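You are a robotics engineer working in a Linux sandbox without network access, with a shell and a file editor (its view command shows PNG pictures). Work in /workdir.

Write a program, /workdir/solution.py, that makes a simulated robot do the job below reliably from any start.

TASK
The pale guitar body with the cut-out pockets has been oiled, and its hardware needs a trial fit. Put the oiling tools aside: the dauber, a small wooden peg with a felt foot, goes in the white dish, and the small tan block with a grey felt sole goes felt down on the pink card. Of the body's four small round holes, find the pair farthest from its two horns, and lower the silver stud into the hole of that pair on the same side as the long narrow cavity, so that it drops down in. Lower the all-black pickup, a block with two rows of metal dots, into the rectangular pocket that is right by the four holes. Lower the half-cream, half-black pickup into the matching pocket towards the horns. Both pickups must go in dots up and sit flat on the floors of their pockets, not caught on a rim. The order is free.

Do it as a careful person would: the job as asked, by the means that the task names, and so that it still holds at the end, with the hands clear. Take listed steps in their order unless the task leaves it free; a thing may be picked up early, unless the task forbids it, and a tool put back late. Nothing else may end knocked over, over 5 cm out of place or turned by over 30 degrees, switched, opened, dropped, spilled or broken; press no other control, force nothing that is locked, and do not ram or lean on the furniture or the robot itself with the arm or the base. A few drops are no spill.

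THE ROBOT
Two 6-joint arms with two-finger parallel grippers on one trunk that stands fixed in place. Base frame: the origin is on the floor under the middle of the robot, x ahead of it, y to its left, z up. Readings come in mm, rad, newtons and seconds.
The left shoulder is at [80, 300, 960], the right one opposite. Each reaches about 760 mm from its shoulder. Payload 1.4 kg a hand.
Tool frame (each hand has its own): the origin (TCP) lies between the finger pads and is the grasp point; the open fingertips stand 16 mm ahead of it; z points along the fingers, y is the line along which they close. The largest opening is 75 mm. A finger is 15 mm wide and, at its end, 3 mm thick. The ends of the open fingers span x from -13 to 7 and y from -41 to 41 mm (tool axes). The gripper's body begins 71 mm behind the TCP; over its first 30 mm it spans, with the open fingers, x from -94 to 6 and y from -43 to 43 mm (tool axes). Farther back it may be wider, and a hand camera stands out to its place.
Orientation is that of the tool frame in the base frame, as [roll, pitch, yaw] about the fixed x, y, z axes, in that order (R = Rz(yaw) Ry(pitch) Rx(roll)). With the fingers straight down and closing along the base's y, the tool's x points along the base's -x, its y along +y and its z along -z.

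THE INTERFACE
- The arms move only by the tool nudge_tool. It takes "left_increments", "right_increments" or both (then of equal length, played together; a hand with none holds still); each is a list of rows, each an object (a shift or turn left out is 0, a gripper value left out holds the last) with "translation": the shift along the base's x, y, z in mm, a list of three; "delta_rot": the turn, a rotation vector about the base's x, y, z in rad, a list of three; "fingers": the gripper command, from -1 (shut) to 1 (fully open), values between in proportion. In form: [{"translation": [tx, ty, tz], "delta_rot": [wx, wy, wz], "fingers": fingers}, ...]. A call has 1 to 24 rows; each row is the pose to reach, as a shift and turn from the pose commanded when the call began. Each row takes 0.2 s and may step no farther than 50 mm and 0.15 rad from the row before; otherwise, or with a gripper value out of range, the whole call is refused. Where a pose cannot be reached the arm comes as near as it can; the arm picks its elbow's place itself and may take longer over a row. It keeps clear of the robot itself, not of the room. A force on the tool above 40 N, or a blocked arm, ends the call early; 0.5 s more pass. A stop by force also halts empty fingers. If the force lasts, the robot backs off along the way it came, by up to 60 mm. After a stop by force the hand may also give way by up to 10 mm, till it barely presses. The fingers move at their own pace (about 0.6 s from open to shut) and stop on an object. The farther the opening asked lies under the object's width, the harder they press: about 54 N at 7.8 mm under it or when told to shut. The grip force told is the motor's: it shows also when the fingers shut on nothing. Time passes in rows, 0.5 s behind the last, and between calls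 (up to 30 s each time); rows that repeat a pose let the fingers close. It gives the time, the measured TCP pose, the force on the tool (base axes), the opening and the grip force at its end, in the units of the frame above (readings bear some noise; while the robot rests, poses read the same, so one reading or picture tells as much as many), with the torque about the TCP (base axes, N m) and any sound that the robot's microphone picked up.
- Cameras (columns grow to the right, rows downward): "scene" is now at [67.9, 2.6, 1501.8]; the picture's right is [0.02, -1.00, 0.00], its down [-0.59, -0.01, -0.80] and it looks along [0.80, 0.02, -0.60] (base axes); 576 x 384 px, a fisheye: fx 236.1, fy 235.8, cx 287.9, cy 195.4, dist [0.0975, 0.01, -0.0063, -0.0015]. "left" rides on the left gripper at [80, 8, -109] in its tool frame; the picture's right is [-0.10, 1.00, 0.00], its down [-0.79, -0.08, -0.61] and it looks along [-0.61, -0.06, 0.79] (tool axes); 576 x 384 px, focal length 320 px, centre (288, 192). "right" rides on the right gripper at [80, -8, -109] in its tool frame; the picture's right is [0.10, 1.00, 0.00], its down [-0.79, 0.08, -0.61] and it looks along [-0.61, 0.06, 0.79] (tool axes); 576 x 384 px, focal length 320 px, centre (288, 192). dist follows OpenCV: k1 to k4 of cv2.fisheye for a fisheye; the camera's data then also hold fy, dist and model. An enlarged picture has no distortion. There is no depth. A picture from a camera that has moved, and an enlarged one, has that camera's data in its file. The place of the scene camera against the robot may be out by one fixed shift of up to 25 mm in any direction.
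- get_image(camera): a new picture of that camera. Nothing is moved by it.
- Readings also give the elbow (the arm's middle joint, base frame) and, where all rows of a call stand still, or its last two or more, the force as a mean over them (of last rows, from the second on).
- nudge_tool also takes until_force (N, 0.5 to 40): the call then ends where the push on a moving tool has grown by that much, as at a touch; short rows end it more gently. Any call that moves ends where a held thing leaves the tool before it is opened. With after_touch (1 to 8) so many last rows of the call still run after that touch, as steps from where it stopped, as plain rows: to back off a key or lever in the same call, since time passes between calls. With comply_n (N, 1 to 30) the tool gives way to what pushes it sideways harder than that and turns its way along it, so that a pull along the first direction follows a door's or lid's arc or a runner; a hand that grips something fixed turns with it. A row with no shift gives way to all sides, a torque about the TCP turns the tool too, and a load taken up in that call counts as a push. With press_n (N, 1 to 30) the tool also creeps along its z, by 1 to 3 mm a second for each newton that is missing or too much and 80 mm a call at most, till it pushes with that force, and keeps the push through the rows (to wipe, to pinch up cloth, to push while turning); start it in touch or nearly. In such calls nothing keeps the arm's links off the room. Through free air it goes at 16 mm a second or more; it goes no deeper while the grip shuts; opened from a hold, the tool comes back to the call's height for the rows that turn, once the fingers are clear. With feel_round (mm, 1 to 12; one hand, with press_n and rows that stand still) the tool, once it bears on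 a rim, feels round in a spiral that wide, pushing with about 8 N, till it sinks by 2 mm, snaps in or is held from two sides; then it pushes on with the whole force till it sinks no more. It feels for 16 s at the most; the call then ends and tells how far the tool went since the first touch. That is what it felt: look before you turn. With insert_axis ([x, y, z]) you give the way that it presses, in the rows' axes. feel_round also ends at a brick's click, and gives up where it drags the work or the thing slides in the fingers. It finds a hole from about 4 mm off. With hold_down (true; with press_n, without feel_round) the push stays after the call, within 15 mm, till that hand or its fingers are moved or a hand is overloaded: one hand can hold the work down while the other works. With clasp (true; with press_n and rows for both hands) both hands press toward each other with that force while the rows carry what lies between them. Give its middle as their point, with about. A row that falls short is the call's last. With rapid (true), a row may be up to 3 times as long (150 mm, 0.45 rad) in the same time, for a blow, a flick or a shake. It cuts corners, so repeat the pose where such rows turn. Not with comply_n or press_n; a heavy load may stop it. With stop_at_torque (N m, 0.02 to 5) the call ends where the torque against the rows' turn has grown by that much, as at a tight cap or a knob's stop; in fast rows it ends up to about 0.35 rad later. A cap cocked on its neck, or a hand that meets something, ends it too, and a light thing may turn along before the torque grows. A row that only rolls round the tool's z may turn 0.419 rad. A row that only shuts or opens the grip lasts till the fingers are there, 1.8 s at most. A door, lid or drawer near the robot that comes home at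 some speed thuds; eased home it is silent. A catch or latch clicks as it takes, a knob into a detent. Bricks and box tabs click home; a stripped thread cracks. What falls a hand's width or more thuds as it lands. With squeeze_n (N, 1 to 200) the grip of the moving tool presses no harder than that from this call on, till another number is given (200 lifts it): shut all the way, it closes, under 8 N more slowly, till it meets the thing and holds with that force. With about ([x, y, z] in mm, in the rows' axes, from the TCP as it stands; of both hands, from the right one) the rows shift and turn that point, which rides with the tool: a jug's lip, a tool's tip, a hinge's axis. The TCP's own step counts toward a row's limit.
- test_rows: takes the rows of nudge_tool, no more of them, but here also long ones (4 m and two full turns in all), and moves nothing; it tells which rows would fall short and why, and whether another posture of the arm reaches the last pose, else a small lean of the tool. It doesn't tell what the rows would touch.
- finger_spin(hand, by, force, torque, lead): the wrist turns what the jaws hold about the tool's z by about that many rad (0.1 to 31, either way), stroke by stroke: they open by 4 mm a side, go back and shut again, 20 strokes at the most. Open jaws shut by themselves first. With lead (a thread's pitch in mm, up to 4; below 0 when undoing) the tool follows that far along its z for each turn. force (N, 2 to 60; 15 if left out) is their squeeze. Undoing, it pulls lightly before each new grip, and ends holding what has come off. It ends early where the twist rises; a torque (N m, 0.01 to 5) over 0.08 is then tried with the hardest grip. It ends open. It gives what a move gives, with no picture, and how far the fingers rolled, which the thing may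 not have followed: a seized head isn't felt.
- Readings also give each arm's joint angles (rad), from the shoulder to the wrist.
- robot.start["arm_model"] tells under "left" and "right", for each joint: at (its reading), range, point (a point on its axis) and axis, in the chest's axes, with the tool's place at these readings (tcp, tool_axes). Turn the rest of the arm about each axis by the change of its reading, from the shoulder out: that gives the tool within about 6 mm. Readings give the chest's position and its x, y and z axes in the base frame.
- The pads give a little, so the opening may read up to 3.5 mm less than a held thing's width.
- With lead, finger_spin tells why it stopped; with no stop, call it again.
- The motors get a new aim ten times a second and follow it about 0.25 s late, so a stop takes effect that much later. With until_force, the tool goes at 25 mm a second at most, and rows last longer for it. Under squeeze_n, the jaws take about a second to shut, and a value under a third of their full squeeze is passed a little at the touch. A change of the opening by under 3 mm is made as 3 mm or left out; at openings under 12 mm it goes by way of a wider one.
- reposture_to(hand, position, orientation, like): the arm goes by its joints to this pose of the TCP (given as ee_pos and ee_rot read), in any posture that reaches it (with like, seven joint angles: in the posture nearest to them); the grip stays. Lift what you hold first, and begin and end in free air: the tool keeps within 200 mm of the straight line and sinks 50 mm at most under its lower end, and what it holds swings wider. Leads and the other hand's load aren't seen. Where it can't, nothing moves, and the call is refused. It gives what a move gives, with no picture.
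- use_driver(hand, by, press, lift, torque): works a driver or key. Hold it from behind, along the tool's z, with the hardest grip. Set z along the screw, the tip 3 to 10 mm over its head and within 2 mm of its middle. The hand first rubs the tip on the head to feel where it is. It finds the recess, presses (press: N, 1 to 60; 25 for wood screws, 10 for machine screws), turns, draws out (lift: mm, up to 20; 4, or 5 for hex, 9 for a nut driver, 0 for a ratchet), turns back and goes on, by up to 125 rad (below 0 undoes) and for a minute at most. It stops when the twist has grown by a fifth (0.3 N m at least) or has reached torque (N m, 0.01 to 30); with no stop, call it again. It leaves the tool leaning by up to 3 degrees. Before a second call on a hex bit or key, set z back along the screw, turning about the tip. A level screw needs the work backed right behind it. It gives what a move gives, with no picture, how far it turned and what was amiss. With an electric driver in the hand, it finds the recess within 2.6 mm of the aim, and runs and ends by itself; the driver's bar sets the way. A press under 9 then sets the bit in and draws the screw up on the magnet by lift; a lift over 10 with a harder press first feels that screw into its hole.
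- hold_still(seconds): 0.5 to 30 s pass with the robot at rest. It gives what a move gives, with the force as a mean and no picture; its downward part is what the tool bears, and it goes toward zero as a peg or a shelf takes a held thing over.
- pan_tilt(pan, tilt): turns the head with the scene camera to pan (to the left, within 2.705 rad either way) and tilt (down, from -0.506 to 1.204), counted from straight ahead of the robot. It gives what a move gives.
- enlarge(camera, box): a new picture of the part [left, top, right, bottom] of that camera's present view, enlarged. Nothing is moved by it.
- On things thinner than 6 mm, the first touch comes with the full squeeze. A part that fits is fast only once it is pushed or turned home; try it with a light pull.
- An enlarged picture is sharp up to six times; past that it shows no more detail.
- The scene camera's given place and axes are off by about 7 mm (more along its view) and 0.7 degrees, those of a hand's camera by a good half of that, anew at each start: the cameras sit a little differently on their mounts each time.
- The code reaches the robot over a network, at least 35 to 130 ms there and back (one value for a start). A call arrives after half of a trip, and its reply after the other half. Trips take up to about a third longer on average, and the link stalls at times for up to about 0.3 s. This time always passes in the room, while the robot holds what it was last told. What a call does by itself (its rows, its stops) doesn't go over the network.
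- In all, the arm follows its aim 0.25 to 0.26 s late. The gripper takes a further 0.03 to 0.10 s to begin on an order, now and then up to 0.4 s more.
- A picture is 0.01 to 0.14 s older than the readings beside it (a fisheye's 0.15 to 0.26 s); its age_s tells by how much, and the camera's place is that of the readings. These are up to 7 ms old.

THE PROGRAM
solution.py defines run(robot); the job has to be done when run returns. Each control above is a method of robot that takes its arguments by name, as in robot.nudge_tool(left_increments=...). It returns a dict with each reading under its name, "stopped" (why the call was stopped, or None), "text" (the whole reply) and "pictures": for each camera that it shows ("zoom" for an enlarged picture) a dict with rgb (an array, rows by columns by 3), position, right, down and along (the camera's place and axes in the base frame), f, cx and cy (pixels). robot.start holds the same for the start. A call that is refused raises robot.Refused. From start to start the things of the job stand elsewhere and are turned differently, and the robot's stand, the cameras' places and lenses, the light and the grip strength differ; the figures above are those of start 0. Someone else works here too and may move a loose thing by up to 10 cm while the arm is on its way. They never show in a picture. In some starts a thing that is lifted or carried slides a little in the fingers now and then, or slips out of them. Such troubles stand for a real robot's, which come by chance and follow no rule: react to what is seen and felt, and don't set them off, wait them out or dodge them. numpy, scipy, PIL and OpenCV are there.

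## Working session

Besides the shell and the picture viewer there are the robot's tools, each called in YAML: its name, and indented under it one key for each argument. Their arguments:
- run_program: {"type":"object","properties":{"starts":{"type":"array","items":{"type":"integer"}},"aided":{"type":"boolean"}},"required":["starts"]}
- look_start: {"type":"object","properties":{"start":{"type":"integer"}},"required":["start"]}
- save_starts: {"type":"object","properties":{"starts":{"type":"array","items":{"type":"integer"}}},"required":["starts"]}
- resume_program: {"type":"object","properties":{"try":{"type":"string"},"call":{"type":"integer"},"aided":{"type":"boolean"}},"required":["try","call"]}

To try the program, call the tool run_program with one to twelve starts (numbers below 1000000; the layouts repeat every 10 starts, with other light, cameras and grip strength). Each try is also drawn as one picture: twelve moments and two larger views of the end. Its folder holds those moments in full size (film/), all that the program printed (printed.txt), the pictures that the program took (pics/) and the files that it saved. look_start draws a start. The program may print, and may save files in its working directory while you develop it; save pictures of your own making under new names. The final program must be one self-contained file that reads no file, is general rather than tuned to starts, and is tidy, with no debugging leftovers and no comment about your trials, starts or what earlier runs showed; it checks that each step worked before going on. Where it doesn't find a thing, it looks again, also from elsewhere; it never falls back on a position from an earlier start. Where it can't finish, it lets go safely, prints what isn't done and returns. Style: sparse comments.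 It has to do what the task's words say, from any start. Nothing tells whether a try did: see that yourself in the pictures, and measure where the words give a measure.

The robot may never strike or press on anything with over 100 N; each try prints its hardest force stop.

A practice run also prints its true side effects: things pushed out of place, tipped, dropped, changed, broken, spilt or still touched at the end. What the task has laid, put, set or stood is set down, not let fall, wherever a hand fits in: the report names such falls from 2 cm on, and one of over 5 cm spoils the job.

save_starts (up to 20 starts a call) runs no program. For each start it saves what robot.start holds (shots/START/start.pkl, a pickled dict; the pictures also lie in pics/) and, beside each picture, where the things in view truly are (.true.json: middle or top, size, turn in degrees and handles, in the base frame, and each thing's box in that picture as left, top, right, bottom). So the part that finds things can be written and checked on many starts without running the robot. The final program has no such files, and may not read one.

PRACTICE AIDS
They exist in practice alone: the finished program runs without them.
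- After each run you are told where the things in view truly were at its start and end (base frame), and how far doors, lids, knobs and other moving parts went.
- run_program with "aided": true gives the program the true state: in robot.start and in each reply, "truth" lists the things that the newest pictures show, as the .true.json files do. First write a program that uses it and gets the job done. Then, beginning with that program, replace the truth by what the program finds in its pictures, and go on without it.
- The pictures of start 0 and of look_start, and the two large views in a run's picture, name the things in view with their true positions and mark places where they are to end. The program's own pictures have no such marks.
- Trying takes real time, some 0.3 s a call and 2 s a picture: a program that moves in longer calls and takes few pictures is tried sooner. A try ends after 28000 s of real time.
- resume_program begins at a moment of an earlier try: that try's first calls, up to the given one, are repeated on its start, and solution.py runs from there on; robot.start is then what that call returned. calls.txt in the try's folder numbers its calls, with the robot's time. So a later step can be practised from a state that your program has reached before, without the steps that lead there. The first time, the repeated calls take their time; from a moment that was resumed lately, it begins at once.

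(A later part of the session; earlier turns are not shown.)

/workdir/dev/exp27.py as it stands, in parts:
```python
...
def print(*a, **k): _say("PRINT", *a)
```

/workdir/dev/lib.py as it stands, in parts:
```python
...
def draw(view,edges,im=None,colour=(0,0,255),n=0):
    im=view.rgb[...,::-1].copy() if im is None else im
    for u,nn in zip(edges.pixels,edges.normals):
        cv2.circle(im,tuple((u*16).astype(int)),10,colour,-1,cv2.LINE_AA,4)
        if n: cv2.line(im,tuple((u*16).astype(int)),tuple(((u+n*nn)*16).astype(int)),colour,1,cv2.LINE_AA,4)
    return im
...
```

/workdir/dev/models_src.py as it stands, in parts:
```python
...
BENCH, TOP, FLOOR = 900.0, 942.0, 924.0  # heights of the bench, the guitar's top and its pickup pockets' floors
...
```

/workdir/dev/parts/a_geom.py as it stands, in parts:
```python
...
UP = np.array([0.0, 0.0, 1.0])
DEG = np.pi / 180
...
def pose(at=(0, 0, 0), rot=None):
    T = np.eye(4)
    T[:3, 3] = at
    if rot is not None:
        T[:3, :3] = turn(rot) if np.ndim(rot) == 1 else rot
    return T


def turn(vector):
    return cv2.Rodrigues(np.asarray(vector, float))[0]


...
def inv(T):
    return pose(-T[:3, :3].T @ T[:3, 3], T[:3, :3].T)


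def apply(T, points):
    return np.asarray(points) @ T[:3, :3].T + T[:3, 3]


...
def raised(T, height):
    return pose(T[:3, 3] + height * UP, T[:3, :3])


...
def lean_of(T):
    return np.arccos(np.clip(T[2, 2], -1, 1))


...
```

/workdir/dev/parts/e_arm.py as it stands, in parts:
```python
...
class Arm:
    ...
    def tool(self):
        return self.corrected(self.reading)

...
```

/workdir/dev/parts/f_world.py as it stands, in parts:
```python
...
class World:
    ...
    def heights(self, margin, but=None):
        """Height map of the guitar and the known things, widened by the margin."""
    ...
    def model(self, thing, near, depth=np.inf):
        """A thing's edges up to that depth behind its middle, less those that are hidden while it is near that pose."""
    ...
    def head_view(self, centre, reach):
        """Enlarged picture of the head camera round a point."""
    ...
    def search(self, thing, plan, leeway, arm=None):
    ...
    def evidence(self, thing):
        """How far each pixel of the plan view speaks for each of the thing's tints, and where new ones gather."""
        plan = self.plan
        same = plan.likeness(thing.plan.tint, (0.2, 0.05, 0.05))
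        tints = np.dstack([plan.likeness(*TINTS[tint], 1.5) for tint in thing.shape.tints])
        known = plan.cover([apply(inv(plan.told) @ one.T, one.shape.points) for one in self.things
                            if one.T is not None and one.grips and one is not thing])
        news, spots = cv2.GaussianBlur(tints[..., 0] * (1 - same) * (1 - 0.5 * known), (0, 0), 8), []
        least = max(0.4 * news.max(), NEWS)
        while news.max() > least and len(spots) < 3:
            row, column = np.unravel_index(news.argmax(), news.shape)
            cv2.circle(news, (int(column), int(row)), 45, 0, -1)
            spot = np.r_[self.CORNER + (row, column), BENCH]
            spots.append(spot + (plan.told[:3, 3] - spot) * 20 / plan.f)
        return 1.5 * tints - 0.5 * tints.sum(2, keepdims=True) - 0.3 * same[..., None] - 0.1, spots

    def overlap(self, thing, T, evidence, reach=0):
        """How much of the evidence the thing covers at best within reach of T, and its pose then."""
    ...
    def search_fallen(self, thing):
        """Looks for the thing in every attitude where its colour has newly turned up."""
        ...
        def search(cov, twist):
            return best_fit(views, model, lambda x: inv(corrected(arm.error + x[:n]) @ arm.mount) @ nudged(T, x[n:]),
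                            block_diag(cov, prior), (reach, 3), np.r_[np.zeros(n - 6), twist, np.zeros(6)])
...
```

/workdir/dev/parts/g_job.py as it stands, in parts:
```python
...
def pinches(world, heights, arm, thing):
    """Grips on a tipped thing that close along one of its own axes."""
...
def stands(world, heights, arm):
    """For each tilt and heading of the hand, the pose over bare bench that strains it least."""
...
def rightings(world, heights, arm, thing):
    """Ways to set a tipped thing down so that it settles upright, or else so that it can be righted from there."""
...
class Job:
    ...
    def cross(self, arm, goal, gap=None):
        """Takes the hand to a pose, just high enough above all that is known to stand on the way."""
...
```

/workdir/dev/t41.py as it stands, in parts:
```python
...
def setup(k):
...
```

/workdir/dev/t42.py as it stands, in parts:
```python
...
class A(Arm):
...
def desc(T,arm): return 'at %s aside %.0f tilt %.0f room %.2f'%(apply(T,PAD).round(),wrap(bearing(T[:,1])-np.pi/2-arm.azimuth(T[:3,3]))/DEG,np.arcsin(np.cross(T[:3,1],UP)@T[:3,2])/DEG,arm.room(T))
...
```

```bash
cd /workdir/dev; cat parts/e_arm.py; cat models_src.py | cut -c1-200
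```

```text
# ---------------------------------------------------------------- the arms

PAD = np.array([-1.5, 0, 7.0])  # the middle of the pads' ends, where things are taken


def finger_edges(gap):
    points, directions = [], []
    for side in (1, -1):
        line = FINGER * [1, side, 1] + [0, side * gap / 2, 0]
        for a, b, count in zip(line, line[1:], (12, 12, 2, 5, 12)):
            points.append(np.linspace(a + 0.15 * (b - a), b - 0.15 * (b - a), count))
            directions.append(np.tile(-side * unit(b - a), (count, 1)))
    points = np.vstack(points)
    return points, np.vstack(directions), np.tile(LIGHTER, (len(points), 1)).astype(float)


def hand_solids(gap):
    """The fingers and the gripper's body as convex solids in the tool's frame."""
    tip = np.vstack([FINGER[1:], [[-6, 2.8, 15.6], [-27, 6, -12], [6, 0, -12]]])
    root = np.vstack([FINGER[[0, 1, 5]], [[6, 0, -12], [6, 0, -71], [6, 25, -71], [-60, 0, -71], [-60, 25, -71]]])
    fingers = [part * [1, side, 1] + [0, side * gap / 2, 0] for side in (1, -1) for part in (tip, root)]
    return fingers + [box((-94, 6), (-43, 43), (-101, -71))]


class Arm:
    """One arm. The world's frame is the one the head camera sees; the arm learns how its readings differ from it."""

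    UPPER, FORE, WRIST = 264.0, 252.2, 74.0
    WRIST_CENTRE = np.array([-43.6, 0, -166.5])
    # Errors: the base's twist, joints two to five, droop with reach, the tool's twist, and a twist that holds nearby.
    PRIOR = spread([15, 15, 4], np.array([0.3, 0.3, 1.0]) * DEG, np.array([0.4, 0.5, 2, 1.8, 0.2]) * DEG,
                   [3] * 3, np.array([1.5, 1.5, 3.5]) * DEG, [2] * 3, [0.3 * DEG] * 3)
    BANDS = np.array([5, 10, 7, 6, 5, 4.5]) / 1000  # how far each joint trails its aim through friction and play
    PLAY = 0.0025  # the first joint's share of that which its reading does not show
    STIFFNESS = np.array([80, 80, 80, 10, 10, 10]) * 1000.0  # of the joints' drives, N mm per rad
    FLEX = 0.45  # mm per N by which the readings sink under a push while the tool stands still

    def __init__(self, robot, side):
        self.robot, self.side, self.state = robot, side, robot.start
        self.sign = 1 if side == "left" else -1
        self.shoulder = np.array([60.0, 300.0 * self.sign, 960.0])
        self.lens = View(robot.start["pictures"][side])
        self.told_mount = self.mount = inv(self.reading) @ self.lens.told
        self.error, self.cov = np.zeros(len(self.PRIOR)), self.PRIOR.copy()
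        self.last_look = self.reading
        self.slack, self.play = np.zeros(6), 0.0
        self.calibrated = False
        self.held = self.hold = self.first_hold = self.origin = None

    @property
    def reading(self):
        axes = Rotation.from_euler("xyz", self.state[self.side + "_ee_rot"]).as_matrix()
        return pose(self.state[self.side + "_ee_pos"], axes)

    @property
    def gap(self):
        return self.state[self.side + "_finger_gap"]

    @property
    def swing(self):
        """The first joint's turn to the left; the two arms count it in mirrored ways."""
        return -self.sign * self.state[self.side + "_joint angles"][0]

    @property
    def tool(self):
        return self.corrected(self.reading)

    def azimuth(self, point):
        return bearing(point[:2] - self.shoulder[:2])

    def posture(self, reading):
        """Places and axes of the joints, and how much room the tightest of them has left (rad)."""
        centre = apply(reading, self.WRIST_CENTRE)
        azimuth = self.azimuth(centre)
        out, across = np.array([np.cos(azimuth), np.sin(azimuth), 0]), np.array([-np.sin(azimuth), np.cos(azimuth), 0])
        fingers = reading[:3, 2]
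        link = unit(fingers - (fingers @ across) * across)
        shoulder, wrist = self.shoulder + 20 * out, centre - self.WRIST * link
        span = np.linalg.norm(wrist - shoulder)
        straight = (span ** 2 - self.UPPER ** 2 - self.FORE ** 2) / (2 * self.UPPER * self.FORE)
        bend = np.arccos(np.clip(straight, -1, 1))
        slant = np.arctan2((wrist - shoulder) @ out, wrist[2] - shoulder[2])
        upper = slant - bend * self.FORE / (self.UPPER + self.FORE)
        elbow = shoulder + self.UPPER * (np.sin(upper) * out + np.cos(upper) * UP)
        pitch = wrap(np.arctan2(link @ out, link[2]) - upper - bend) - 0.24
        hinge = np.cross(across, link)
        roll = np.arctan2(hinge @ reading[:3, 1], hinge @ reading[:3, 0])
        room = min(bend - 0.25 - 5 * max(straight - 1, 0), 2.7 - bend, 4 * (1.51 - abs(pitch)), 2.0 - abs(roll),
                   1.35 - abs(np.arcsin(fingers @ across)), 2 * (upper + 0.6))
        return [(shoulder - 20 * out, UP), (shoulder, across), (elbow, across), (wrist, across), (centre, hinge),
                (centre, fingers)], room

    def screws(self, reading):
        """The tool's twist for a unit turn of each joint, a row to the joint."""
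        joints, _ = self.posture(reading)
        return np.array([np.r_[np.cross(axis, reading[:3, 3] - point), axis] for point, axis in joints])

    def nearness(self, reading):
        twist = twist_between(self.last_look, reading)
        return np.exp(-(np.linalg.norm(twist[:3]) + 150 * np.linalg.norm(twist[3:])) / 250)

    def arrive(self, reading):
        """Lets the error that held near the last look fade on the way to this one."""
        fade = np.r_[np.ones(17), np.full(6, min(self.nearness(reading), 0.99))]
        self.error = fade * self.error
        self.cov = np.outer(fade, fade) * self.cov + (1 - fade ** 2) * self.PRIOR
        if self.nearness(reading) < 0.999:
            loose = self.screws(reading) * np.array([[1.2], [0.3], [0.3], [0.5], [2.5], [2.5]]) / 1000
            self.cov[17:, 17:] += loose.T @ loose
        self.last_look = reading

    def corrector(self, reading):
        """The tool's pose in the world at this reading, as a function of the errors."""
        screws, near = self.screws(reading), self.nearness(reading)
        droop = screws[1] * (np.linalg.norm(reading[:2, 3] - self.shoulder[:2]) - 500) / 100

        def corrected(error):
            base = nudged(pose(self.shoulder), error[:6]) @ pose(-self.shoulder)
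            twist = np.r_[self.play, error[6:10], 0] @ screws + error[10] * droop + near * error[17:]
            return base @ nudged(reading, twist) @ pose(error[11:14], error[14:17])
        return corrected

    def corrected(self, reading):
        return self.corrector(reading)(self.error)

    def reading_for(self, T):
        reading = T
        for _ in range(3):
            reading = reading @ inv(self.corrected(reading)) @ T
        return reading

    def room(self, T):
        base = nudged(pose(self.shoulder), self.error[:6]) @ pose(-self.shoulder)
        return self.posture(inv(base) @ T @ inv(pose(self.error[11:14], self.error[14:17])))[1]

    def eased(self, T):
        """T with the fingers tilted outward as far as it takes to be in reach."""
        azimuth = self.azimuth(T[:3, 3])
        tilts = [nudged(T, np.r_[0, 0, 0, np.sin(azimuth), -np.cos(azimuth), 0] * k * DEG) for k in range(25)]
        return max(tilts, key=lambda tilted: min(self.room(tilted), 0.2))

    def above(self, T, height):
        """T raised and drawn back along the fingers' heading, which keeps it in reach."""
        return self.eased(pose(T[:3, 3] + height * (UP - 0.6 * T[:3, 2] * [1, 1, 0]), T[:3, :3]))

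    def body(self, gap):
        """Points on the fingers, the gripper and the camera, in the tool's frame."""
        camera = apply(self.mount, box((-13, 0, 13), (-13, 13), (-28, -14, 0)))
        lines = [FINGER * [1, side, 1] + [0, side * gap / 2, 0] for side in (1, -1)]
        lines += [box([6], [side * gap / 2], (15, -71)) for side in (1, -1)]
        return np.vstack([camera, *hand_solids(gap), *(along(line, 5)[0] for line in lines)])

    def command(self, start, aims, gap=None):
        twists = [twist_between(start, aim) for aim in aims]
        rows = [{"translation": twist[:3].tolist(), "delta_rot": twist[3:].tolist()} for twist in twists]
        if gap is not None:
            rows = [dict(row, fingers=float(np.clip(gap / 37.5 - 1, -1, 1))) for row in rows]
        try:
            self.state = self.robot.nudge_tool(**{self.side + "_increments": rows})
        except self.robot.Refused as why:
            raise Failed(f"a move of the {self.side} arm was refused: {why}")

    def aims(self, poses):
        """What to command for these readings so that each joint's slack is taken up on the way, and the slack then."""
        slack, aims = self.slack, []
        taken_up = slack @ self.screws(self.reading)
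        for before, T in zip([self.reading] + poses, poses):
            screws = self.screws(T)
            limit = np.maximum(self.BANDS, np.abs(slack))
            turns = np.linalg.lstsq(screws.T, twist_between(before, T), rcond=1e-6)[0]
            slack = np.clip(slack + 4 * turns, -limit, limit)
            aims.append(nudged(T, slack @ screws - taken_up))
        return aims, slack

    def send(self, poses, gap=None):
        """Goes through these readings in one call, and learns from where it ends how much slack is taken up."""
        aims, slack = self.aims(poses)
        screws = self.screws(poses[-1])
        swing = self.swing
        self.command(self.reading, aims, gap)
        play = np.clip(self.play + swing - self.swing, -self.PLAY, self.PLAY)
        miss = twist_between(poses[-1], self.reading) + (play - self.play) * screws[0]
        doubt = spread(0.5 * self.BANDS) @ screws
        slack = slack - 0.7 * doubt @ np.linalg.solve(screws.T @ doubt + spread([0.7] * 3, [0.002] * 3), miss)
        self.slack, self.play = np.clip(slack, -1.2 * self.BANDS, 1.2 * self.BANDS), play
        if self.state["stopped"]:
            raise Failed(f"the {self.side} arm was stopped: {self.state['stopped']}")

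    def loaded(self, reading, force):
        """The aim at which the soft joints push straight down with this force while the tool stays at the reading."""
        aim, pads = reading, apply(reading, PAD)
        for (point, axis), stiffness in zip(self.posture(reading)[0][::-1], self.STIFFNESS[::-1]):
            aim = pose(point, axis * (axis @ np.cross(pads - point, -force * UP)) / stiffness) @ pose(-point) @ aim
        return aim

    def press(self, force, sink, approach=()):
        """Pushes straight down on what may give way by about that far, and eases off again where it got to.

        The approach, pairs of a reading and a force, is played first.
        """
        start, light = approach[-1] if approach else (self.reading, 0)
        ramp = np.minimum(np.arange(1, 12) / 8, 1)
        poses, forces = zip(*approach, *((raised(start, -s * sink), light + s * (force - light)) for s in ramp))
        aims, self.slack = self.aims(list(poses))
        lead = twist_between(poses[-1], aims[-1])
        aims = [self.reading, *map(self.loaded, aims, forces)]
        for first in range(1, len(aims), 24):
            self.command(aims[first - 1], aims[first:first + 24])
            if self.state["stopped"]:  # a stop takes the push off by itself
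                self.slack = np.zeros(6)
                return
        rest = nudged(raised(start, min(self.reading[2, 3] - start[2, 3] + self.FLEX * force, 0)), lead)
        self.command(aims[-1], [self.loaded(rest, s * force) for s in np.linspace(1, 0, 7)[1:]])

    def path(self, start, goal, step):
        """Readings between two, along an arc round the shoulder."""
        swing = wrap(self.azimuth(goal[:3, 3]) - self.azimuth(start[:3, 3]))

        def swung(T, angle):
            return pose(self.shoulder, angle * UP) @ pose(-self.shoulder) @ T
        twist = twist_between(start, swung(goal, -swing))
        radius = max(np.linalg.norm(T[:2, 3] - self.shoulder[:2]) for T in (start, goal))
        length = np.hypot(np.linalg.norm(twist[:3]), radius * swing)
        count = int(max(length / step, (np.linalg.norm(twist[3:]) + abs(swing)) / 0.085, 3)) + 1
        return [swung(nudged(start, s * twist), s * swing) for s in np.arange(1, count + 1) / count]

    def travel(self, *goals, step=22, gap=None):
        poses = [self.reading]
        for goal in goals:
            poses += self.path(poses[-1], goal, step)
        for first in range(1, len(poses), 24):
            shift = twist_between(poses[first - 1], self.reading)
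            self.send([nudged(T, shift) for T in poses[first:first + 24]], gap)

    def move(self, *goals, **options):
        self.travel(*map(self.reading_for, goals), **options)

    def settle(self, goal, across=1.0, height=1.5, angle=0.8 * DEG, tries=5):
        for left in range(tries, -1, -1):
            miss = twist_between(self.tool, goal)
            there = np.linalg.norm(miss[:2]) < across and abs(miss[2]) < height and np.linalg.norm(miss[3:]) < angle
            if there or not left:
                return there
            self.move(nudged(self.tool, 0.8 * miss), step=8)

    def set_gap(self, gap):
        self.send([self.reading] * 2, gap)

    def check_grip(self):
        self.state = self.robot.hold_still(seconds=1.0)
        if self.held and self.gap < 2.5:
            print(f"the {self.held.name} slipped out of the fingers")
            self.held.astray = True
            self.held.T = self.held = None

    def park(self):
        self.travel(pose((300, 560 * self.sign, 1100), hand_axes(48 * DEG * self.sign, 35 * DEG)))


# ---------------------------------------------------------------- the things of the job, each in its own frame

BENCH, TOP, FLOOR = 900.0, 942.0, 924.0  # heights of the bench, the guitar's top and its pickup pockets' floors
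DISH_HEIGHT = 36.3
ANY, LIGHTER, DARKER = (0, 0, 0), (1, 0, 0), (-1, 0, 0)

# Edge of the guitar's top face in tenths of a millimetre; the horns point along -y, the long cavity lies at -x.
CONTOUR = np.array([pair.split(",") for pair in """
@OUTLINE@
""".split()], float) / 10
HOLES = np.array([[-47.0, 85.6], [34.4, 87.3], [-42.6, 41.5], [31.1, 49.3]])
HOLE_RADIUS = 4.9

# Seen edges of one finger in the tool's frame, with y counted outward from its pad.
FINGER = np.array([[5.99, 25.02, -53.7], [5.78, 7.59, -11.8], [5.62, 2.79, 15.63], [5.27, 0, 15.07], [-5.99, 0, 15.0],
                   [-26.58, 0.24, -9.74]])


def guitar_edges(step):
    rims = [closed(ring(HOLE_RADIUS, 0, hole)[::-1]) for hole in HOLES]
    lines = [along(closed(np.c_[CONTOUR, np.zeros(len(CONTOUR))]), step)] + [along(rim, step / 2) for rim in rims]
    points, directions = (np.vstack(column) for column in zip(*lines))
    return points, -directions, np.tile(DARKER, (len(points), 1)).astype(float)


GUITAR_EDGES = guitar_edges(3.0)
BRIDGE_POCKET = pose((-5.4, 1.3, FLOOR - TOP), 0.5 * DEG * UP)
NECK_POCKET = pose((-4.2, -97.2, FLOOR - TOP), 0.4 * DEG * UP)
STUD_HOLE = pose((-47.0, 84.4, 916 - TOP))


def guitar_relief():
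    """Heights over the guitar's own frame, a millimetre to the cell, with its origin at cell (250, 250)."""
    top = cv2.fillPoly(np.zeros((500, 500), np.uint8), [(CONTOUR[:, ::-1] + 250).round().astype(np.int32)], 1)
    body = cv2.morphologyEx(top, cv2.MORPH_CLOSE, cv2.getStructuringElement(cv2.MORPH_ELLIPSE, (61, 61)))
    relief = np.where(body, 911.0, BENCH)
    relief[208:284, 230:274] = relief[210:285, 131:174] = FLOOR
    relief[219:274, 72:162] = 911.0
    return np.where(top, TOP, relief).astype(np.float32)


RELIEF = guitar_relief()

# Tints against the bench's colour (logarithms of green, red over green, blue over green) and their spreads.
TINTS = {"orange": ((-0.7, 0.22, -0.46), (0.5, 0.09, 0.11)), "tan": ((-0.05, 0.08, -0.22), (0.25, 0.05, 0.07)),
         "white": ((-0.15, -0.09, 0.06), (0.25, 0.035, 0.035)), "pink": ((-0.08, 0.2, 0.24), (0.4, 0.12, 0.08)),
         "black": ((-1.15, -0.09, 0.11), (0.7, 0.06, 0.06)), "cream": ((0.2, -0.06, 0.01), (0.22, 0.12, 0.14)),
         "chrome": ((-0.5, -0.09, 0.06), (0.7, 0.045, 0.045)), "steel": ((-0.5, -0.01, -0.01), (0.22, 0.06, 0.06)),
         "wood": ((-0.3, 0.17, -0.38), (0.5, 0.12, 0.16)), "grey": ((-0.1, -0.09, 0.04), (0.45, 0.04, 0.05))}
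WOOD = (0.3, -0.3, -0.9)


class Thing:
    """period: the turn about its upright after which it looks the same (0 if round). probes: (points, tint, weight).

    grips: (heading in its own frame, width, distance short of its middle), taken at grip_height.
    astray: it has fallen, so that it may lie any way up and on anything. plan: the last plan view that showed it.
    """

    def __init__(self, name, shape, probes, period, foot, grips=(), grip_height=0.0):
        self.name, self.shape, self.probes, self.period, self.foot = name, shape, probes, period, foot
        self.grips, self.grip_height = grips, grip_height
        self.T, self.astray, self.plan = None, False, None

    def attitudes(self):
        spins = np.arange(0, max(self.period, DEG), 45 * DEG)
        return [turn(yaw * DEG * UP) @ turn([lean * DEG, 0, 0]) @ turn(spin * UP)
                for lean in np.linspace(0, 180, 9) for spin in (spins if lean % 180 else [0])
                for yaw in range(0, 360, 15)]

    def alike(self, A, B):
        """Whether the thing looks much the same in two attitudes."""
        between = inv(A) @ B
        spin = wrap(bearing(between[:, 0]) * 2 * np.pi / self.period) * self.period / (2 * np.pi) if self.period else 0
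        return max(lean_of(between), abs(spin)) < 20 * DEG


def pickup(name, half):
    marks = [(ring(2.4, 18.4, (9.93 * i, y), 10), ANY, 0.25, 1) for i in np.arange(6) - 2.5 for y in (-8.65, 8.65)]
    rim = np.roll(rounded(65.7, 16.7, 8.35, 18.4, 8.7), 3, 0)[:16]
    marks.append((np.vstack([rim, rim * [-1, -1, 1]]), ANY, -0.12, 0.45))
    solids = [(slab(66, 33.5, 6.8, 1.6, 15.8), LIGHTER, "black")]
    solids += [(slab(65.7, 16.7, 8.35, 15.8, 18.4, y), LIGHTER if tint == "black" else ANY, tint)
               for y, tint in ((-8.7, "black"), (8.7, half))]
    rows = [box((-27, -10, 10, 27), (4 * side, 13 * side), [18.4]) for side in (-1, 1)]
    if half == "black":
        probes = [(slab(60, 28, 7, 4, 18.4)[::2], "black", 1), (np.vstack(rows), "cream", -0.7)]
    else:
        probes = [(rows[0], "black", 0.5), (rows[1], "cream", 0.5), (rows[1], "black", -0.7)]
    probes.append((rounded(96, 66, 25, 9)[::2], "black", -1.3))
    return Thing(name, Shape(solids, marks, [(slab(66.5, 34, 3, 0, 1.6), ANY, "grey")]), probes,
                 np.pi if half == "black" else 2 * np.pi, 12, ((0, 34, 0), (0, 34, 14), (np.pi / 2, 66, 0)), 19.5)


def make_things():
    stud = Shape([(lathe((6.45, 31.8), (6.45, 34.6), (3.7, 36.5)), ANY, "chrome"),
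                  (lathe((3.2, 24.9), (3.2, 31.8)), ANY, "chrome"),
                  (lathe((3.9, 0), (4.55, 1), (4.55, 24.9)), ANY, "chrome")])
    dauber = Shape([(lathe((13, 10), (13, 17.7), (11.4, 20.5), (7.7, 25.7)), WOOD, "wood"),
                    (lathe((7, 25.7), (8.95, 59.8), (5.2, 63.8)), WOOD, "wood"),
                    (lathe((13, 0), (13, 10)), ANY, "grey")])
    block = Shape([(np.vstack([slab(52.5, 31.5, 0.5, 6, 32), slab(59.2, 38.2, 3.2, 10, 28)]), WOOD, "wood"),
                   (slab(60, 40, 1.5, 0, 6), ANY, "grey")])
    round_block = np.vstack([box((-38, 38), (-12, 12), [32]), box([0], (-28, 28), [32])])
    dish = Shape([(lathe((26.4, 0), (36, 31)), ANY, "white"), (lathe((37.9, 31), (37.9, DISH_HEIGHT)), None, "white")],
                 [(ring(37.4, DISH_HEIGHT, count=48), (-0.8, 0.3, 0.5), 0.25, 1)])
    card = Shape([(slab(127, 76, 0.5, 0.5, 1.8), (0, -0.8, 0.6), "pink")])
    return (
        Thing("dauber", dauber, [(box([0], [0], (22, 32, 42, 52, 62)), "orange", 1),
                                 (box([0], (-18, 18), (40, 60)), "orange", -1)], 0, 0, ((0, 17.5, 0),), 53),
        Thing("felt block", block, [(box((-22, 0, 22), (-12, 12), [32]), "tan", 1), (round_block, "tan", -1)],
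              np.pi, 12, ((0, 39, 0), (np.pi / 2, 59, 0)), 23),
        pickup("cream and black pickup", "cream"),
        pickup("black pickup", "black"),
        Thing("stud", stud, [(box([0], [0], (4, 9, 14, 19)), "steel", 0.5), (ring(3, 36, count=4), "chrome", 0.5),
                             (box([0], (-10, 10), (10, 20)), "steel", -0.4), (ring(11, 36, count=6), "chrome", -0.5)],
              0, 0, ((0, 13, 0),), 33.2),
        Thing("white dish", dish, [(np.vstack([ring(12, 36, count=4), ring(27, 36, count=8)]), "white", 1),
                                   (ring(50, 36, count=8), "white", -1)], 0, 12),
        Thing("pink card", card, [(box((-55, 0, 55), (-30, 30), [2]), "pink", 1),
                                  (box((-75, 0, 75), (-50, 50), [2]), "pink", -1)], np.pi, 12))
```

```bash
cd /workdir/dev; cat t41.py; echo ------; cat t42.py; echo ------; cat drop.py; echo -----; cat exp26.py; echo -----; cat exp27.py; echo ----; cat build.sh; cat s2.sh; nproc
```

```text
from lib import *
import time,multiprocessing as mp
F=sorted(glob.glob('drops/*.pkl'))
def setup(k):
    d=pickle.load(open(F[k],'rb'))
    w=World(None);w.guitar,w.eye_errors[0.0]=d["guitar"],d["eye_error"];T={t.name:t for t in w.things}
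    for n,x in d['things'].items(): T[n].T=x
    th=T[d['name']];th.T=None;th.astray=True
    w.plan=unview(d['plan']);w.plan.tint=np.float32(d['tint'])
    th.plan=unview(d['plan']);th.plan.tint=np.float32(d['before'])
    view=unview(d['close']);w.head_view=lambda c,r:view
    return d,w,th
def one(k):
    cv2.setNumThreads(1);t0=time.time();d,w,th=setup(k)
    w.search(th,w.plan,1);up=th.T
    true=np.array(d['true']['centre'])+np.r_[d['off'],0]
    s=lambda T:'none'.ljust(17) if T is None else 'err %4.1f lean %3.0f'%(np.linalg.norm(apply(T,th.shape.middle)-true),lean_of(T)/DEG)
    t1=time.time();w.search_fallen(th)
    return th.T,th.astray,'%2d %s %3d | %s | %s %d %.0fs'%(k,th.name[:6].ljust(6),d['true']['tilt'],s(up),s(th.T),th.astray,time.time()-t1)
if __name__=='__main__':
    R=mp.Pool(2).map(one,range(len(F)),1);pickle.dump(R,open('t41.pkl','wb'))
    for r in R: print(r[2])
------
from t41 import *
class A(Arm):
    def __init__(s,side):
        s.side=side;s.sign=1 if side=='left' else -1;s.shoulder=np.array([60.,300*s.sign,960]);s.error=np.zeros(23)
        st=pickle.load(open(sorted(glob.glob('/workdir/shots/*/start.pkl'))[0],'rb'));s.state=st
        s.lens=View(st['pictures'][side]);s.mount=inv(s.reading)@s.lens.told
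def desc(T,arm): return 'at %s aside %.0f tilt %.0f room %.2f'%(apply(T,PAD).round(),wrap(bearing(T[:,1])-np.pi/2-arm.azimuth(T[:3,3]))/DEG,np.arcsin(np.cross(T[:3,1],UP)@T[:3,2])/DEG,arm.room(T))
R=pickle.load(open('t41.pkl','rb'))
def plan(k):
    cv2.setNumThreads(1);d,w,th=setup(k);th.T=R[k][0];arms=[A('left'),A('right')];out=''
    for step in range(4):
        t0=time.time();H=w.heights(2,but=th)
        o=[x for a in arms for x in rightings(w,H,a,th)]
        c,p,pl=min(o,key=lambda x:x[0],default=(np.inf,0,0))
        out+='%2d %s lean %3.0f '%(k,th.name[:6],lean_of(th.T)/DEG)
        if c==np.inf: return out+'NONE %d'%sum(len(list(pinches(w,H,a,th))) for a in arms)
        T=pl@inv(p.tool)@th.T
        out+='cost %.1f %s w%.0f pick %s -> %s lean %.0f %.0fs\n'%(c,p.arm.side[0],p.width,desc(p.tool,p.arm),desc(pl,p.arm),lean_of(T)/DEG,time.time()-t0)
        q=round(lean_of(T)/(90*DEG))
        if q==0: return out[:-1]
        goal=q*90*DEG if th.period else 96*DEG if th.name=='dauber' else 86*DEG
        T=pose(rot=unit(np.cross(UP,T[:3,2]))*(goal-lean_of(T))+1e-9)@pose(rot=T[:3,:3]);T[:3,3]=apply(pl@inv(p.tool)@th.T,th.shape.middle)-T[:3,:3]@th.shape.middle
        th.T=raised(T,BENCH-apply(T,th.shape.points)[:,2].min())
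    return out
if __name__=='__main__':
    for r in mp.Pool(2).map(plan,[k for k,r in enumerate(R) if r[0] is not None and lean_of(r[0])>8*DEG],1): print(r)
------


# ======== experiment: let things fall while they are carried
_rng = [None]; _drops = Counter(); _pending = [None]; _fell = []
DROPS = 1
NAMES = {"dauber": "felt oil dauber", "felt block": "felt waxing block", "cream and black pickup": "cream striped pickup", "black pickup": "black pickup", "stud": "bridge stud"}
WHICH = set(NAMES)
_cross = Job.cross
def cross(self, arm, goal, gap=None):
    if _rng[0] is None: _rng[0] = np.random.default_rng(int(abs(self.world.guitar[:3, 3].sum()) * 1000))
    th = arm.held
    if th and th.name in WHICH and _drops[th] < DROPS and not getattr(self, "_out", 0):
        _drops[th] += 1
        _pending[0] = (arm.tool[:3, 3].copy(), _rng[0].uniform(0.05, 0.95) * np.linalg.norm((goal - arm.tool)[:2, 3]))
    try: return _cross(self, arm, goal, gap)
    finally: _pending[0] = None
Job.cross = cross
_send = Arm.send
def send(self, poses, gap=None):
    if _pending[0] is not None and self.held:
        at, far = _pending[0]
        k = next((k for k, T in enumerate(poses) if np.linalg.norm(self.corrected(T)[:2, 3] - at[:2]) > far), None)
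        if k is not None:
            _pending[0] = None
            poses = poses[:k + 2]
            aims, self.slack = self.aims(poses)
            rows = [{"translation": t[:3].tolist(), "delta_rot": t[3:].tolist()} for t in (twist_between(self.reading, a) for a in aims)]
            for r in rows[max(k - 1, 0):]: r["fingers"] = float(min((self.gap + 5) / 37.5 - 1, 1))
            self.state = self.robot.nudge_tool(**{self.side + "_increments": rows})
            _fell.append((self.held, self.tool))
            self.command(self.reading, [self.reading] * 2); self.command(self.reading, [self.reading] * 2, 0)
            raise Failed("DROP")
    return _send(self, poses, gap)
Arm.send = send
def _true(job, th):
    t = job.robot.get_image(camera="scene").get("truth") or []
    if isinstance(t, dict): t = t["things"]
    return next((x for x in t if x["name"] == NAMES[th.name]), None)
-----
WHICH = {"felt block", "cream and black pickup", "black pickup"}
_init = Job.__init__
def init(self, robot):
    _init(self, robot); self.order.remove(self.stud)
Job.__init__ = init
_choose = Job.choose
def choose(self, th):
    if th.astray or _drops[th]:
        t = _true(self, th)
        m = apply(th.T, th.shape.middle) - self.world.guitar[:3, 3] * [1, 1, 0]
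        g = self.robot.get_image(camera="scene").get("truth") or []
        g = next((x for x in (g["things"] if isinstance(g, dict) else g) if x["name"] == "guitar body"), None)
        if t and g: _say("PRINT TRUE", th.name[:6], "tilt", t["tilt"], "est %.0f" % (lean_of(th.T) / DEG), "err", m + np.array(g["centre"]) * [1, 1, 0] - t["centre"])
        _print(th.name[:5], t and t["tilt"], end="; ")
    return _choose(self, th)
Job.choose = choose
def print(*a, **k): _say("PRINT", *a)
-----
WHICH = {"dauber", "stud"}
_init = Job.__init__
def init(self, robot):
    _init(self, robot)
Job.__init__ = init
_choose = Job.choose
def choose(self, th):
    if th.astray or _drops[th]:
        t = _true(self, th)
        m = apply(th.T, th.shape.middle) - self.world.guitar[:3, 3] * [1, 1, 0]
        g = self.robot.get_image(camera="scene").get("truth") or []
        g = next((x for x in (g["things"] if isinstance(g, dict) else g) if x["name"] == "guitar body"), None)
        if t and g: _say("PRINT TRUE", th.name[:6], "tilt", t["tilt"], "est %.0f" % (lean_of(th.T) / DEG), "err", m + np.array(g["centre"]) * [1, 1, 0] - t["centre"])
        _print(th.name[:5], t and t["tilt"], end="; ")
    return _choose(self, th)
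Job.choose = choose
def print(*a, **k): _say("PRINT", *a)
----
#!/bin/bash
cd /workdir/dev; python3 mkmodels.py
if [ "$1" = final ]; then cat parts/*.py > ../solution.py; else cat parts/*.py tracer.py > ../solution.py; fi
python3 -m pyflakes ../solution.py 2>/dev/null; python3 -c "import ast;ast.parse(open('../solution.py').read())"
python3 summ.py "$@" | sed 's/  */ /g; s/ slipped out of the fingers/ SLIP/g; s/<DROP> <the [a-z ]*SLIP>/DROP/; s/ roll [-0-9.]*//g' | cut -c1-330 | uniq -c | sed 's/^ *1 //'
2
```

```bash
cd /workdir/dev; sed -i 's/least = max(0.4 \* news.max(), NEWS)/least = max(0.4 * news.max(), 0.12)/' parts/f_world.py; ./build.sh; cat lib.py | head -30; timeout 560 python3 t41.py
```

```text
import glob,sys,pickle
sys.path.insert(0,'/workdir/dev')
for f in sorted(glob.glob('/workdir/dev/parts/*.py')): exec(compile(open(f).read(),f,'exec'))
from mont import mont
np.set_printoptions(precision=2,suppress=True,linewidth=200)
def draw(view,edges,im=None,colour=(0,0,255),n=0):
    im=view.rgb[...,::-1].copy() if im is None else im
    for u,nn in zip(edges.pixels,edges.normals):
        cv2.circle(im,tuple((u*16).astype(int)),10,colour,-1,cv2.LINE_AA,4)
        if n: cv2.line(im,tuple((u*16).astype(int)),tuple(((u+n*nn)*16).astype(int)),colour,1,cv2.LINE_AA,4)
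    return im
import json,os
from PIL import Image
def load(path):
    p=json.load(open(path[:-4]+'.json'));p['rgb']=np.array(Image.open(path).convert('RGB'));return p
def zooms(run): return [load(f) for f in sorted(glob.glob(f'/workdir/runs/{run}/pics/*_zoom.png'))]
TRUTH=pickle.load(open('/workdir/dev/truth.pkl','rb'))

def _view(v):
    _,png,f,c,told,hid=v
    view=View(dict(rgb=cv2.imdecode(np.frombuffer(png,np.uint8),1),f=f,cx=c[0]+.5,cy=c[1]+.5,position=told[:3,3],right=told[:3,0],down=told[:3,1],along=told[:3,2]))
    view.hidden=cv2.imdecode(np.frombuffer(hid,np.uint8),0);return view
def snap(path):
    d=pickle.load(open(path,'rb'));w=World(None);w.guitar,w.eye_errors[0.0]=d["guitar"],d["eye_error"]
    T={t.name:t for t in w.things}
    for n,x in d['things'].items(): T[n].T=x
    def un(v):
        if isinstance(v,list): return [un(x) for x in v]
        if isinstance(v,tuple) and v and isinstance(v[0],str):
            if v[0]=='view': return _view(v)
 0 dauber   0 | err  1.1 lean   0 | err  1.5 lean   0 0 6s
 1 felt b   0 | err  1.8 lean   0 | err  1.8 lean   0 0 10s
 2 black   90 | none              | err  6.1 lean  89 1 12s
 3 stud     0 | err  0.6 lean   0 | err  0.6 lean   0 0 4s
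 4 dauber  96 | none              | err  3.4 lean 100 1 3s
 5 felt b  90 | err  4.0 lean   0 | err  0.8 lean  91 1 5s
 6 cream    0 | err  1.2 lean   0 | err  1.2 lean   0 0 13s
 7 black   90 | none              | err 22.0 lean  85 1 13s
 8 stud    86 | none              | err  1.0 lean  86 1 2s
 9 dauber   0 | err 20.2 lean   0 | err  1.7 lean   0 0 8s
10 felt b   0 | err  4.2 lean   0 | err  4.2 lean   0 0 10s
11 black    0 | err  2.7 lean   0 | err  2.7 lean   0 0 13s
12 stud    86 | none              | err  8.8 lean  92 1 3s
13 dauber  96 | none              | err  1.1 lean  98 1 4s
14 felt b 180 | none              | err  3.0 lean 179 1 5s
15 cream    0 | err  1.3 lean   0 | err  1.3 lean   0 0 35s
16 stud     0 | err  0.9 lean   0 | err  4.1 lean  21 1 5s
17 dauber   0 | err  1.0 lean   0 | err  1.0 lean   0 0 8s
18 felt b   0 | err  1.5 lean   0 | err  1.5 lean   0 0 10s
19 black  180 | none              | err  5.9 lean 176 1 11s
20 stud     0 | err  1.0 lean   0 | err  1.0 lean   0 0 2s
21 dauber   0 | err  1.9 lean   0 | err  1.9 lean   0 0 7s
22 felt b   0 | err  4.2 lean   0 | err  4.1 lean   0 0 10s
23 cream    0 | err  1.7 lean   0 | err  1.7 lean   0 0 41s
24 black    0 | err  3.3 lean   0 | err  3.4 lean   0 0 16s
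25 stud    83 | none              | err  1.1 lean  82 1 2s
26 dauber  60 | none              | err  1.8 lean  62 1 5s
27 cream    0 | err  3.4 lean   0 | err  3.4 lean   0 0 24s
28 black  180 | none              | err  4.6 lean 179 1 11s
29 dauber   0 | err  1.1 lean   0 | err  1.1 lean   0 0 8s
30 felt b 154 | none              | err  1.4 lean 162 1 5s
31 black   90 | none              | err  3.0 lean  91 1 16s
32 stud    48 | none              | err 15.4 lean 106 1 5s
```

```bash
cd /workdir/dev; timeout 560 python3 t42.py
```

```text
 2 black  lean  89 cost 4.6 l w17 pick at [556. 203. 920.] aside 34 tilt 25 room 0.56 -> at [488. 268. 926.] aside -90 tilt -5 room 0.56 lean 90 6s
 2 black  lean  90 cost 1.8 l w66 pick at [488. 268. 932.] aside 0 tilt 41 room 0.87 -> at [488. 268. 916.] aside -90 tilt -20 room 0.67 lean 25 7s
 4 dauber lean 100 NONE 0
 5 felt b lean  91 cost 0.5 l w60 pick at [479. 288. 920.] aside 34 tilt 50 room 0.80 -> at [440. 220. 917.] aside 90 tilt -40 room 0.65 lean 1 9s
 7 black  lean  85 cost 0.9 l w34 pick at [509. 155. 934.] aside -69 tilt 35 room 0.58 -> at [440. 220. 916.] aside 90 tilt -35 room 0.78 lean 15 5s
 8 stud lean  86 NONE 0
12 stud lean  92 NONE 0
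13 dauber lean  98 NONE 0
14 felt b lean 179 cost 8.5 l w40 pick at [549. 304. 917.] aside 102 tilt -35 room 0.40 -> at [488. 244. 930.] aside -66 tilt 55 room 0.41 lean 90 3s
14 felt b lean  90 cost 4.0 l w40 pick at [488. 244. 933.] aside -65 tilt 5 room 0.54 -> at [488. 244. 932.] aside 0 tilt 60 room 0.59 lean 35 5s
16 stud lean  21 cost 0.4 r w13 pick at [ 592. -174.  933.] aside -32 tilt 35 room 0.49 -> at [ 488. -428.  934.] aside 0 tilt 15 room 0.68 lean 1 4s
19 black  lean 176 cost 7.4 l w66 pick at [485. 209. 921.] aside 37 tilt 50 room 0.80 -> at [440. 316. 917.] aside 89 tilt -40 room 0.70 lean 88 5s
19 black  lean  90 cost 1.6 l w66 pick at [440. 310. 923.] aside -89 tilt -15 room 0.67 -> at [560. 412. 917.] aside 0 tilt 50 room 1.11 lean 25 11s
25 stud lean  82 cost 9.5 r w9 pick at [ 645. -256.  951.] aside -4 tilt 45 room 0.65 -> at [ 488. -428.  915.] aside -66 tilt 30 room 0.81 lean 97 5s
25 stud lean  86 cost 8.5 r w13 pick at [ 491. -452.  913.] aside -63 tilt 10 room 0.48 -> at [ 488. -332.  912.] aside -90 tilt 5 room 0.49 lean 91 6s
25 stud lean  86 cost 1.6 r w6 pick at [ 488. -326.  912.] aside -91 tilt -30 room 0.63 -> at [ 488. -428.  929.] aside 0 tilt 55 room 0.74 lean 1 6s
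26 dauber lean  62 cost 5.4 r w64 pick at [ 588. -172.  943.] aside -56 tilt 9 room 0.54 -> at [ 536. -332.  918.] aside 65 tilt 25 room 0.53 lean 90 6s
26 dauber lean  96 cost 5.0 r w26 pick at [ 563. -345.  918.] aside -24 tilt 25 room 0.61 -> at [ 536. -332.  916.] aside 0 tilt 20 room 0.70 lean 91 6s
26 dauber lean  96 cost 4.8 r w26 pick at [ 536. -332.  918.] aside 0 tilt 20 room 0.70 -> at [ 536. -332.  916.] aside 0 tilt 15 room 0.50 lean 91 7s
26 dauber lean  96 cost 4.8 r w26 pick at [ 536. -332.  918.] aside 0 tilt 20 room 0.70 -> at [ 536. -332.  916.] aside 0 tilt 15 room 0.50 lean 91 7s

28 black  lean 179 cost 8.3 l w34 pick at [524. 197. 916.] aside -11 tilt 50 room 0.95 -> at [440. 292. 934.] aside 90 tilt -35 room 0.61 lean 95 5s
28 black  lean  90 cost 1.0 l w34 pick at [440. 286. 933.] aside -89 tilt -20 room 0.71 -> at [440. 268. 918.] aside 0 tilt 50 room 0.56 lean 20 11s
30 felt b lean 162 cost 9.0 l w60 pick at [570. 305. 930.] aside -54 tilt 51 room 0.65 -> at [464. 436. 922.] aside -90 tilt -25 room 0.57 lean 103 5s
30 felt b lean  90 cost 0.9 l w60 pick at [462. 438. 920.] aside 89 tilt -20 room 0.66 -> at [464. 436. 921.] aside 0 tilt 55 room 0.64 lean 15 8s
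31 black  lean  91 cost 5.0 l w17 pick at [564. 388. 917.] aside -67 tilt 45 room 0.47 -> at [464. 436. 928.] aside 65 tilt 15 room 0.75 lean 90 7s
31 black  lean  90 cost 2.1 l w66 pick at [464. 436. 934.] aside -26 tilt 34 room 0.57 -> at [464. 436. 916.] aside -90 tilt -25 room 0.65 lean 25 8s
32 stud lean 106 NONE 0
```

```bash
cd /workdir/dev; cat > t44.py <<'E'
from t41 import *
k=int(sys.argv[1])
d,w,th=setup(k)
true=np.array(d['true']['centre'])+np.r_[d['off'],0]
w.search(th,w.plan,1)
print('up',th.T[:3,3], 'true',true)
rf=w.refine_fallen
ims=[]
def rf2(thing,T,view,heights):
    T0=T;T,share=rf(thing,T,view,heights)
    ev,_=EV
    print('from lean %3.0f at %s -> lean %3.0f at %s share %.2f cover %.0f'%(lean_of(T0)/DEG,T0[:3,3].round(),lean_of(T)/DEG,T[:3,3].round(),share,w.overlap(thing,T,ev)[0]))
    return T,share
EV=w.evidence(th);print(EV[1])
w.refine_fallen=rf2
w.search_fallen(th)
v=w.head_view(0,0)
im=draw(v,w.model(th,th.T)(v,inv(v.told@w.eye_error)@th.T))
cv2.imwrite('v.png',np.hstack([v.rgb[...,::-1],im]))
E
python3 t44.py 16
```

```text
up [ 592.82 -174.24  900.  ] true [ 593.22 -175.    918.  ]
[array([609.42, 447.22, 920.  ]), array([645.15, 472.33, 920.  ]), array([ 605.55, -179.61,  920.  ])]
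from lean   0 at [ 589. -173.  904.] -> lean   2 at [ 588. -173.  904.] share 0.73 cover 82
from lean   0 at [ 587. -172.  906.] -> lean   2 at [ 587. -172.  905.] share 0.77 cover 80
from lean 112 at [639. 444. 919.] -> lean 112 at [639. 444. 919.] share 0.00 cover 355
from lean  68 at [609. 455. 904.] -> lean  68 at [609. 455. 904.] share 0.00 cover 344
from lean  45 at [610. 453. 903.] -> lean  45 at [610. 453. 903.] share 0.00 cover 354
from lean 135 at [630. 437. 929.] -> lean 135 at [630. 437. 929.] share 0.00 cover 356
from lean 135 at [635. 444. 929.] -> lean 135 at [635. 444. 929.] share 0.00 cover 334
from lean  90 at [649. 454. 906.] -> lean  90 at [649. 454. 906.] share 0.00 cover 330
from lean  90 at [612. 454. 906.] -> lean  90 at [612. 454. 906.] share 0.00 cover 319
from lean  45 at [614. 458. 903.] -> lean  45 at [614. 458. 903.] share 0.00 cover 327
from lean  68 at [621. 451. 904.] -> lean  68 at [621. 451. 904.] share 0.00 cover 327
from lean  45 at [619. 452. 903.] -> lean  45 at [619. 452. 903.] share 0.00 cover 327
from lean  23 at [623. 451. 901.] -> lean  23 at [623. 451. 901.] share 0.00 cover 321
from lean 135 at [611. 473. 929.] -> lean 135 at [611. 473. 929.] share 0.00 cover 311
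from lean 112 at [618. 481. 919.] -> lean 112 at [618. 481. 919.] share 0.00 cover 319
from lean 112 at [653. 458. 919.] -> lean 112 at [653. 458. 919.] share 0.00 cover 319
from lean  68 at [619. 449. 904.] -> lean  68 at [619. 449. 904.] share 0.00 cover 318
from lean 135 at [622. 434. 929.] -> lean 135 at [622. 434. 929.] share 0.00 cover 320
from lean  45 at [617. 449. 903.] -> lean  45 at [617. 449. 903.] share 0.00 cover 313
from lean  23 at [625. 454. 901.] -> lean  23 at [625. 454. 901.] share 0.00 cover 307
from lean 158 at [636. 450. 935.] -> lean 158 at [636. 450. 935.] share 0.00 cover 320
from lean  45 at [627. 450. 903.] -> lean  45 at [627. 450. 903.] share 0.00 cover 311
from lean  68 at [617. 450. 904.] -> lean  68 at [617. 450. 904.] share 0.00 cover 305
from lean  23 at [618. 453. 901.] -> lean  23 at [618. 453. 901.] share 0.00 cover 309
from lean 112 at [599. 479. 919.] -> lean 112 at [599. 479. 919.] share 0.00 cover 310
from lean  90 at [641. 450. 906.] -> lean  90 at [641. 450. 906.] share 0.00 cover 297
from lean 112 at [641. 446. 919.] -> lean 112 at [641. 446. 919.] share 0.00 cover 350
from lean 135 at [630. 438. 929.] -> lean 135 at [630. 438. 929.] share 0.00 cover 354
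from lean  45 at [611. 455. 903.] -> lean  45 at [611. 455. 903.] share 0.00 cover 344
from lean  68 at [609. 455. 904.] -> lean  68 at [609. 455. 904.] share 0.00 cover 346
from lean  45 at [609. 451. 903.] -> lean  45 at [609. 451. 903.] share 0.00 cover 339
from lean  90 at [649. 454. 906.] -> lean  90 at [649. 454. 906.] share 0.00 cover 330
from lean 135 at [636. 445. 929.] -> lean 135 at [636. 445. 929.] share 0.00 cover 323
from lean  68 at [620. 451. 904.] -> lean  68 at [620. 451. 904.] share 0.00 cover 320
from lean 135 at [624. 435. 929.] -> lean 135 at [624. 435. 929.] share 0.00 cover 313
from lean  90 at [611. 454. 906.] -> lean  90 at [611. 454. 906.] share 0.00 cover 319
from lean  23 at [622. 452. 901.] -> lean  23 at [622. 452. 901.] share 0.00 cover 317
from lean 112 at [636. 441. 919.] -> lean 112 at [636. 441. 919.] share 0.00 cover 312
from lean  45 at [618. 451. 903.] -> lean  45 at [618. 451. 903.] share 0.00 cover 307
from lean 158 at [635. 444. 935.] -> lean 158 at [635. 444. 935.] share 0.00 cover 321
from lean 158 at [634. 461. 935.] -> lean 158 at [634. 461. 935.] share 0.00 cover 319
from lean  23 at [621. 452. 901.] -> lean  23 at [621. 452. 901.] share 0.00 cover 313
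from lean  45 at [616. 459. 903.] -> lean  45 at [616. 459. 903.] share 0.00 cover 295
from lean 135 at [642. 466. 929.] -> lean 135 at [642. 466. 929.] share 0.00 cover 301
from lean 112 at [653. 459. 919.] -> lean 112 at [653. 459. 919.] share 0.00 cover 309
from lean 158 at [623. 467. 935.] -> lean 158 at [623. 467. 935.] share 0.00 cover 300
from lean 135 at [614. 473. 929.] -> lean 135 at [614. 473. 929.] share 0.00 cover 312
from lean 112 at [629. 481. 919.] -> lean 112 at [629. 481. 919.] share 0.00 cover 304
from lean  23 at [631. 452. 901.] -> lean  23 at [631. 452. 901.] share 0.00 cover 312
from lean  68 at [634. 450. 904.] -> lean  68 at [634. 450. 904.] share 0.00 cover 303
from lean  45 at [ 616. -178.  903.] -> lean  50 at [ 618. -178.  903.] share 0.48 cover 99
from lean  68 at [ 617. -178.  904.] -> lean  69 at [ 617. -179.  904.] share 0.00 cover 97
from lean  23 at [ 606. -178.  901.] -> lean  21 at [ 603. -178.  901.] share 0.85 cover 102
from lean  23 at [ 596. -175.  911.] -> lean  16 at [ 592. -174.  910.] share 0.81 cover 95
from lean 135 at [ 624. -204.  929.] -> lean 127 at [ 625. -206.  926.] share 0.47 cover 98
from lean  45 at [ 621. -182.  903.] -> lean  46 at [ 622. -184.  903.] share 0.00 cover 105
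from lean 112 at [ 589. -175.  919.] -> lean 105 at [ 588. -173.  915.] share 0.85 cover 98
from lean  68 at [ 629. -200.  904.] -> lean  61 at [ 626. -199.  903.] share 0.00 cover 102
from lean 135 at [ 596. -177.  929.] -> lean 137 at [ 597. -177.  929.] share 0.71 cover 104
from lean 112 at [ 632. -207.  919.] -> lean 108 at [ 633. -208.  916.] share 0.00 cover 100
from lean  90 at [ 642. -207.  906.] -> lean  90 at [ 641. -208.  907.] share 0.00 cover 101
from lean 135 at [ 596. -188.  929.] -> lean 132 at [ 595. -189.  928.] share 0.56 cover 92
from lean  90 at [ 617. -181.  906.] -> lean  94 at [ 617. -180.  909.] share 0.00 cover 79
from lean  45 at [ 615. -193.  903.] -> lean  47 at [ 617. -194.  903.] share 0.00 cover 95
from lean 158 at [ 617. -196.  935.] -> lean 156 at [ 615. -196.  935.] share 0.00 cover 94
from lean 112 at [ 604. -175.  919.] -> lean 111 at [ 605. -175.  918.] share 0.00 cover 88
from lean  45 at [ 623. -181.  903.] -> lean  50 at [ 625. -183.  903.] share 0.00 cover 82
from lean  23 at [ 620. -183.  901.] -> lean  29 at [ 620. -183.  902.] share 0.00 cover 101
from lean  23 at [ 596. -187.  901.] -> lean  24 at [ 597. -187.  902.] share 0.00 cover 92
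from lean 112 at [ 589. -190.  919.] -> lean 113 at [ 590. -192.  919.] share 0.00 cover 83
from lean 158 at [ 584. -173.  945.] -> lean 160 at [ 583. -172.  946.] share 0.62 cover 81
from lean 135 at [ 599. -173.  929.] -> lean 135 at [ 599. -175.  929.] share 0.55 cover 83
from lean 135 at [ 602. -197.  929.] -> lean 139 at [ 603. -197.  930.] share 0.56 cover 91
from lean  45 at [ 604. -198.  903.] -> lean  54 at [ 608. -203.  903.] share 0.00 cover 64
from lean  45 at [ 621. -177.  903.] -> lean  39 at [ 619. -178.  902.] share 0.00 cover 82
```

```bash
cd /workdir/dev; cat > t45.py <<'E'
from t42 import *
d,w,th=setup(26)
arms=[A('left'),A('right')]
for name in ('dauber','stud'):
  th=[t for t in w.things if t.name==name][0]
  for t in w.things:
      if t.name in ('dauber','stud'): t.T=None
  for yaw in range(0,360,45):
    lean=96 if name=='dauber' else 86
    T=pose((490,-400,0),turn(yaw*DEG*UP)@turn([0,lean*DEG,0]));T[:2,3]-=(T[:3,:3]@th.shape.middle)[:2]
    th.T=raised(T,BENCH-apply(T,th.shape.points)[:,2].min())
    H=w.heights(2,but=th);a=arms[1]
    P=list(pinches(w,H,a,th))
    tl=[np.arcsin(np.cross(p.tool[:3,1],UP)@p.tool[:3,2])/DEG for p in P]
    o=list(rightings(w,H,a,th))
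    c,p,pl=min(o,key=lambda x:x[0],default=(np.inf,0,0))
    s='%s head yaw %3d n %3d tilts %s '%(name,yaw,len(P),(round(min(tl)),round(max(tl))) if tl else '')
    if c<np.inf:
        T=pl@inv(p.tool)@th.T
        s+='cost %.1f w%.0f pick %s -> %s lean %.0f'%(c,p.width,desc(p.tool,p.arm),desc(pl,p.arm),lean_of(T)/DEG)
    print(s,flush=True)
print([desc(s,a) for s in stands(w,H,a) if np.arcsin(np.cross(s[:3,1],UP)@s[:3,2])<-25*DEG])
E
timeout 500 python3 t45.py
```

```text
dauber head yaw   0 n   0 tilts  
dauber head yaw  45 n   0 tilts  
dauber head yaw  90 n   0 tilts  
dauber head yaw 135 n   0 tilts  
dauber head yaw 180 n   0 tilts  
dauber head yaw 225 n   0 tilts  
dauber head yaw 270 n   0 tilts  
dauber head yaw 315 n   0 tilts  
stud head yaw   0 n   0 tilts  
stud head yaw  45 n   0 tilts  
stud head yaw  90 n   0 tilts  
stud head yaw 135 n   0 tilts  
stud head yaw 180 n   0 tilts  
stud head yaw 225 n   0 tilts  
stud head yaw 270 n   0 tilts  
stud head yaw 315 n   0 tilts  
[]
```

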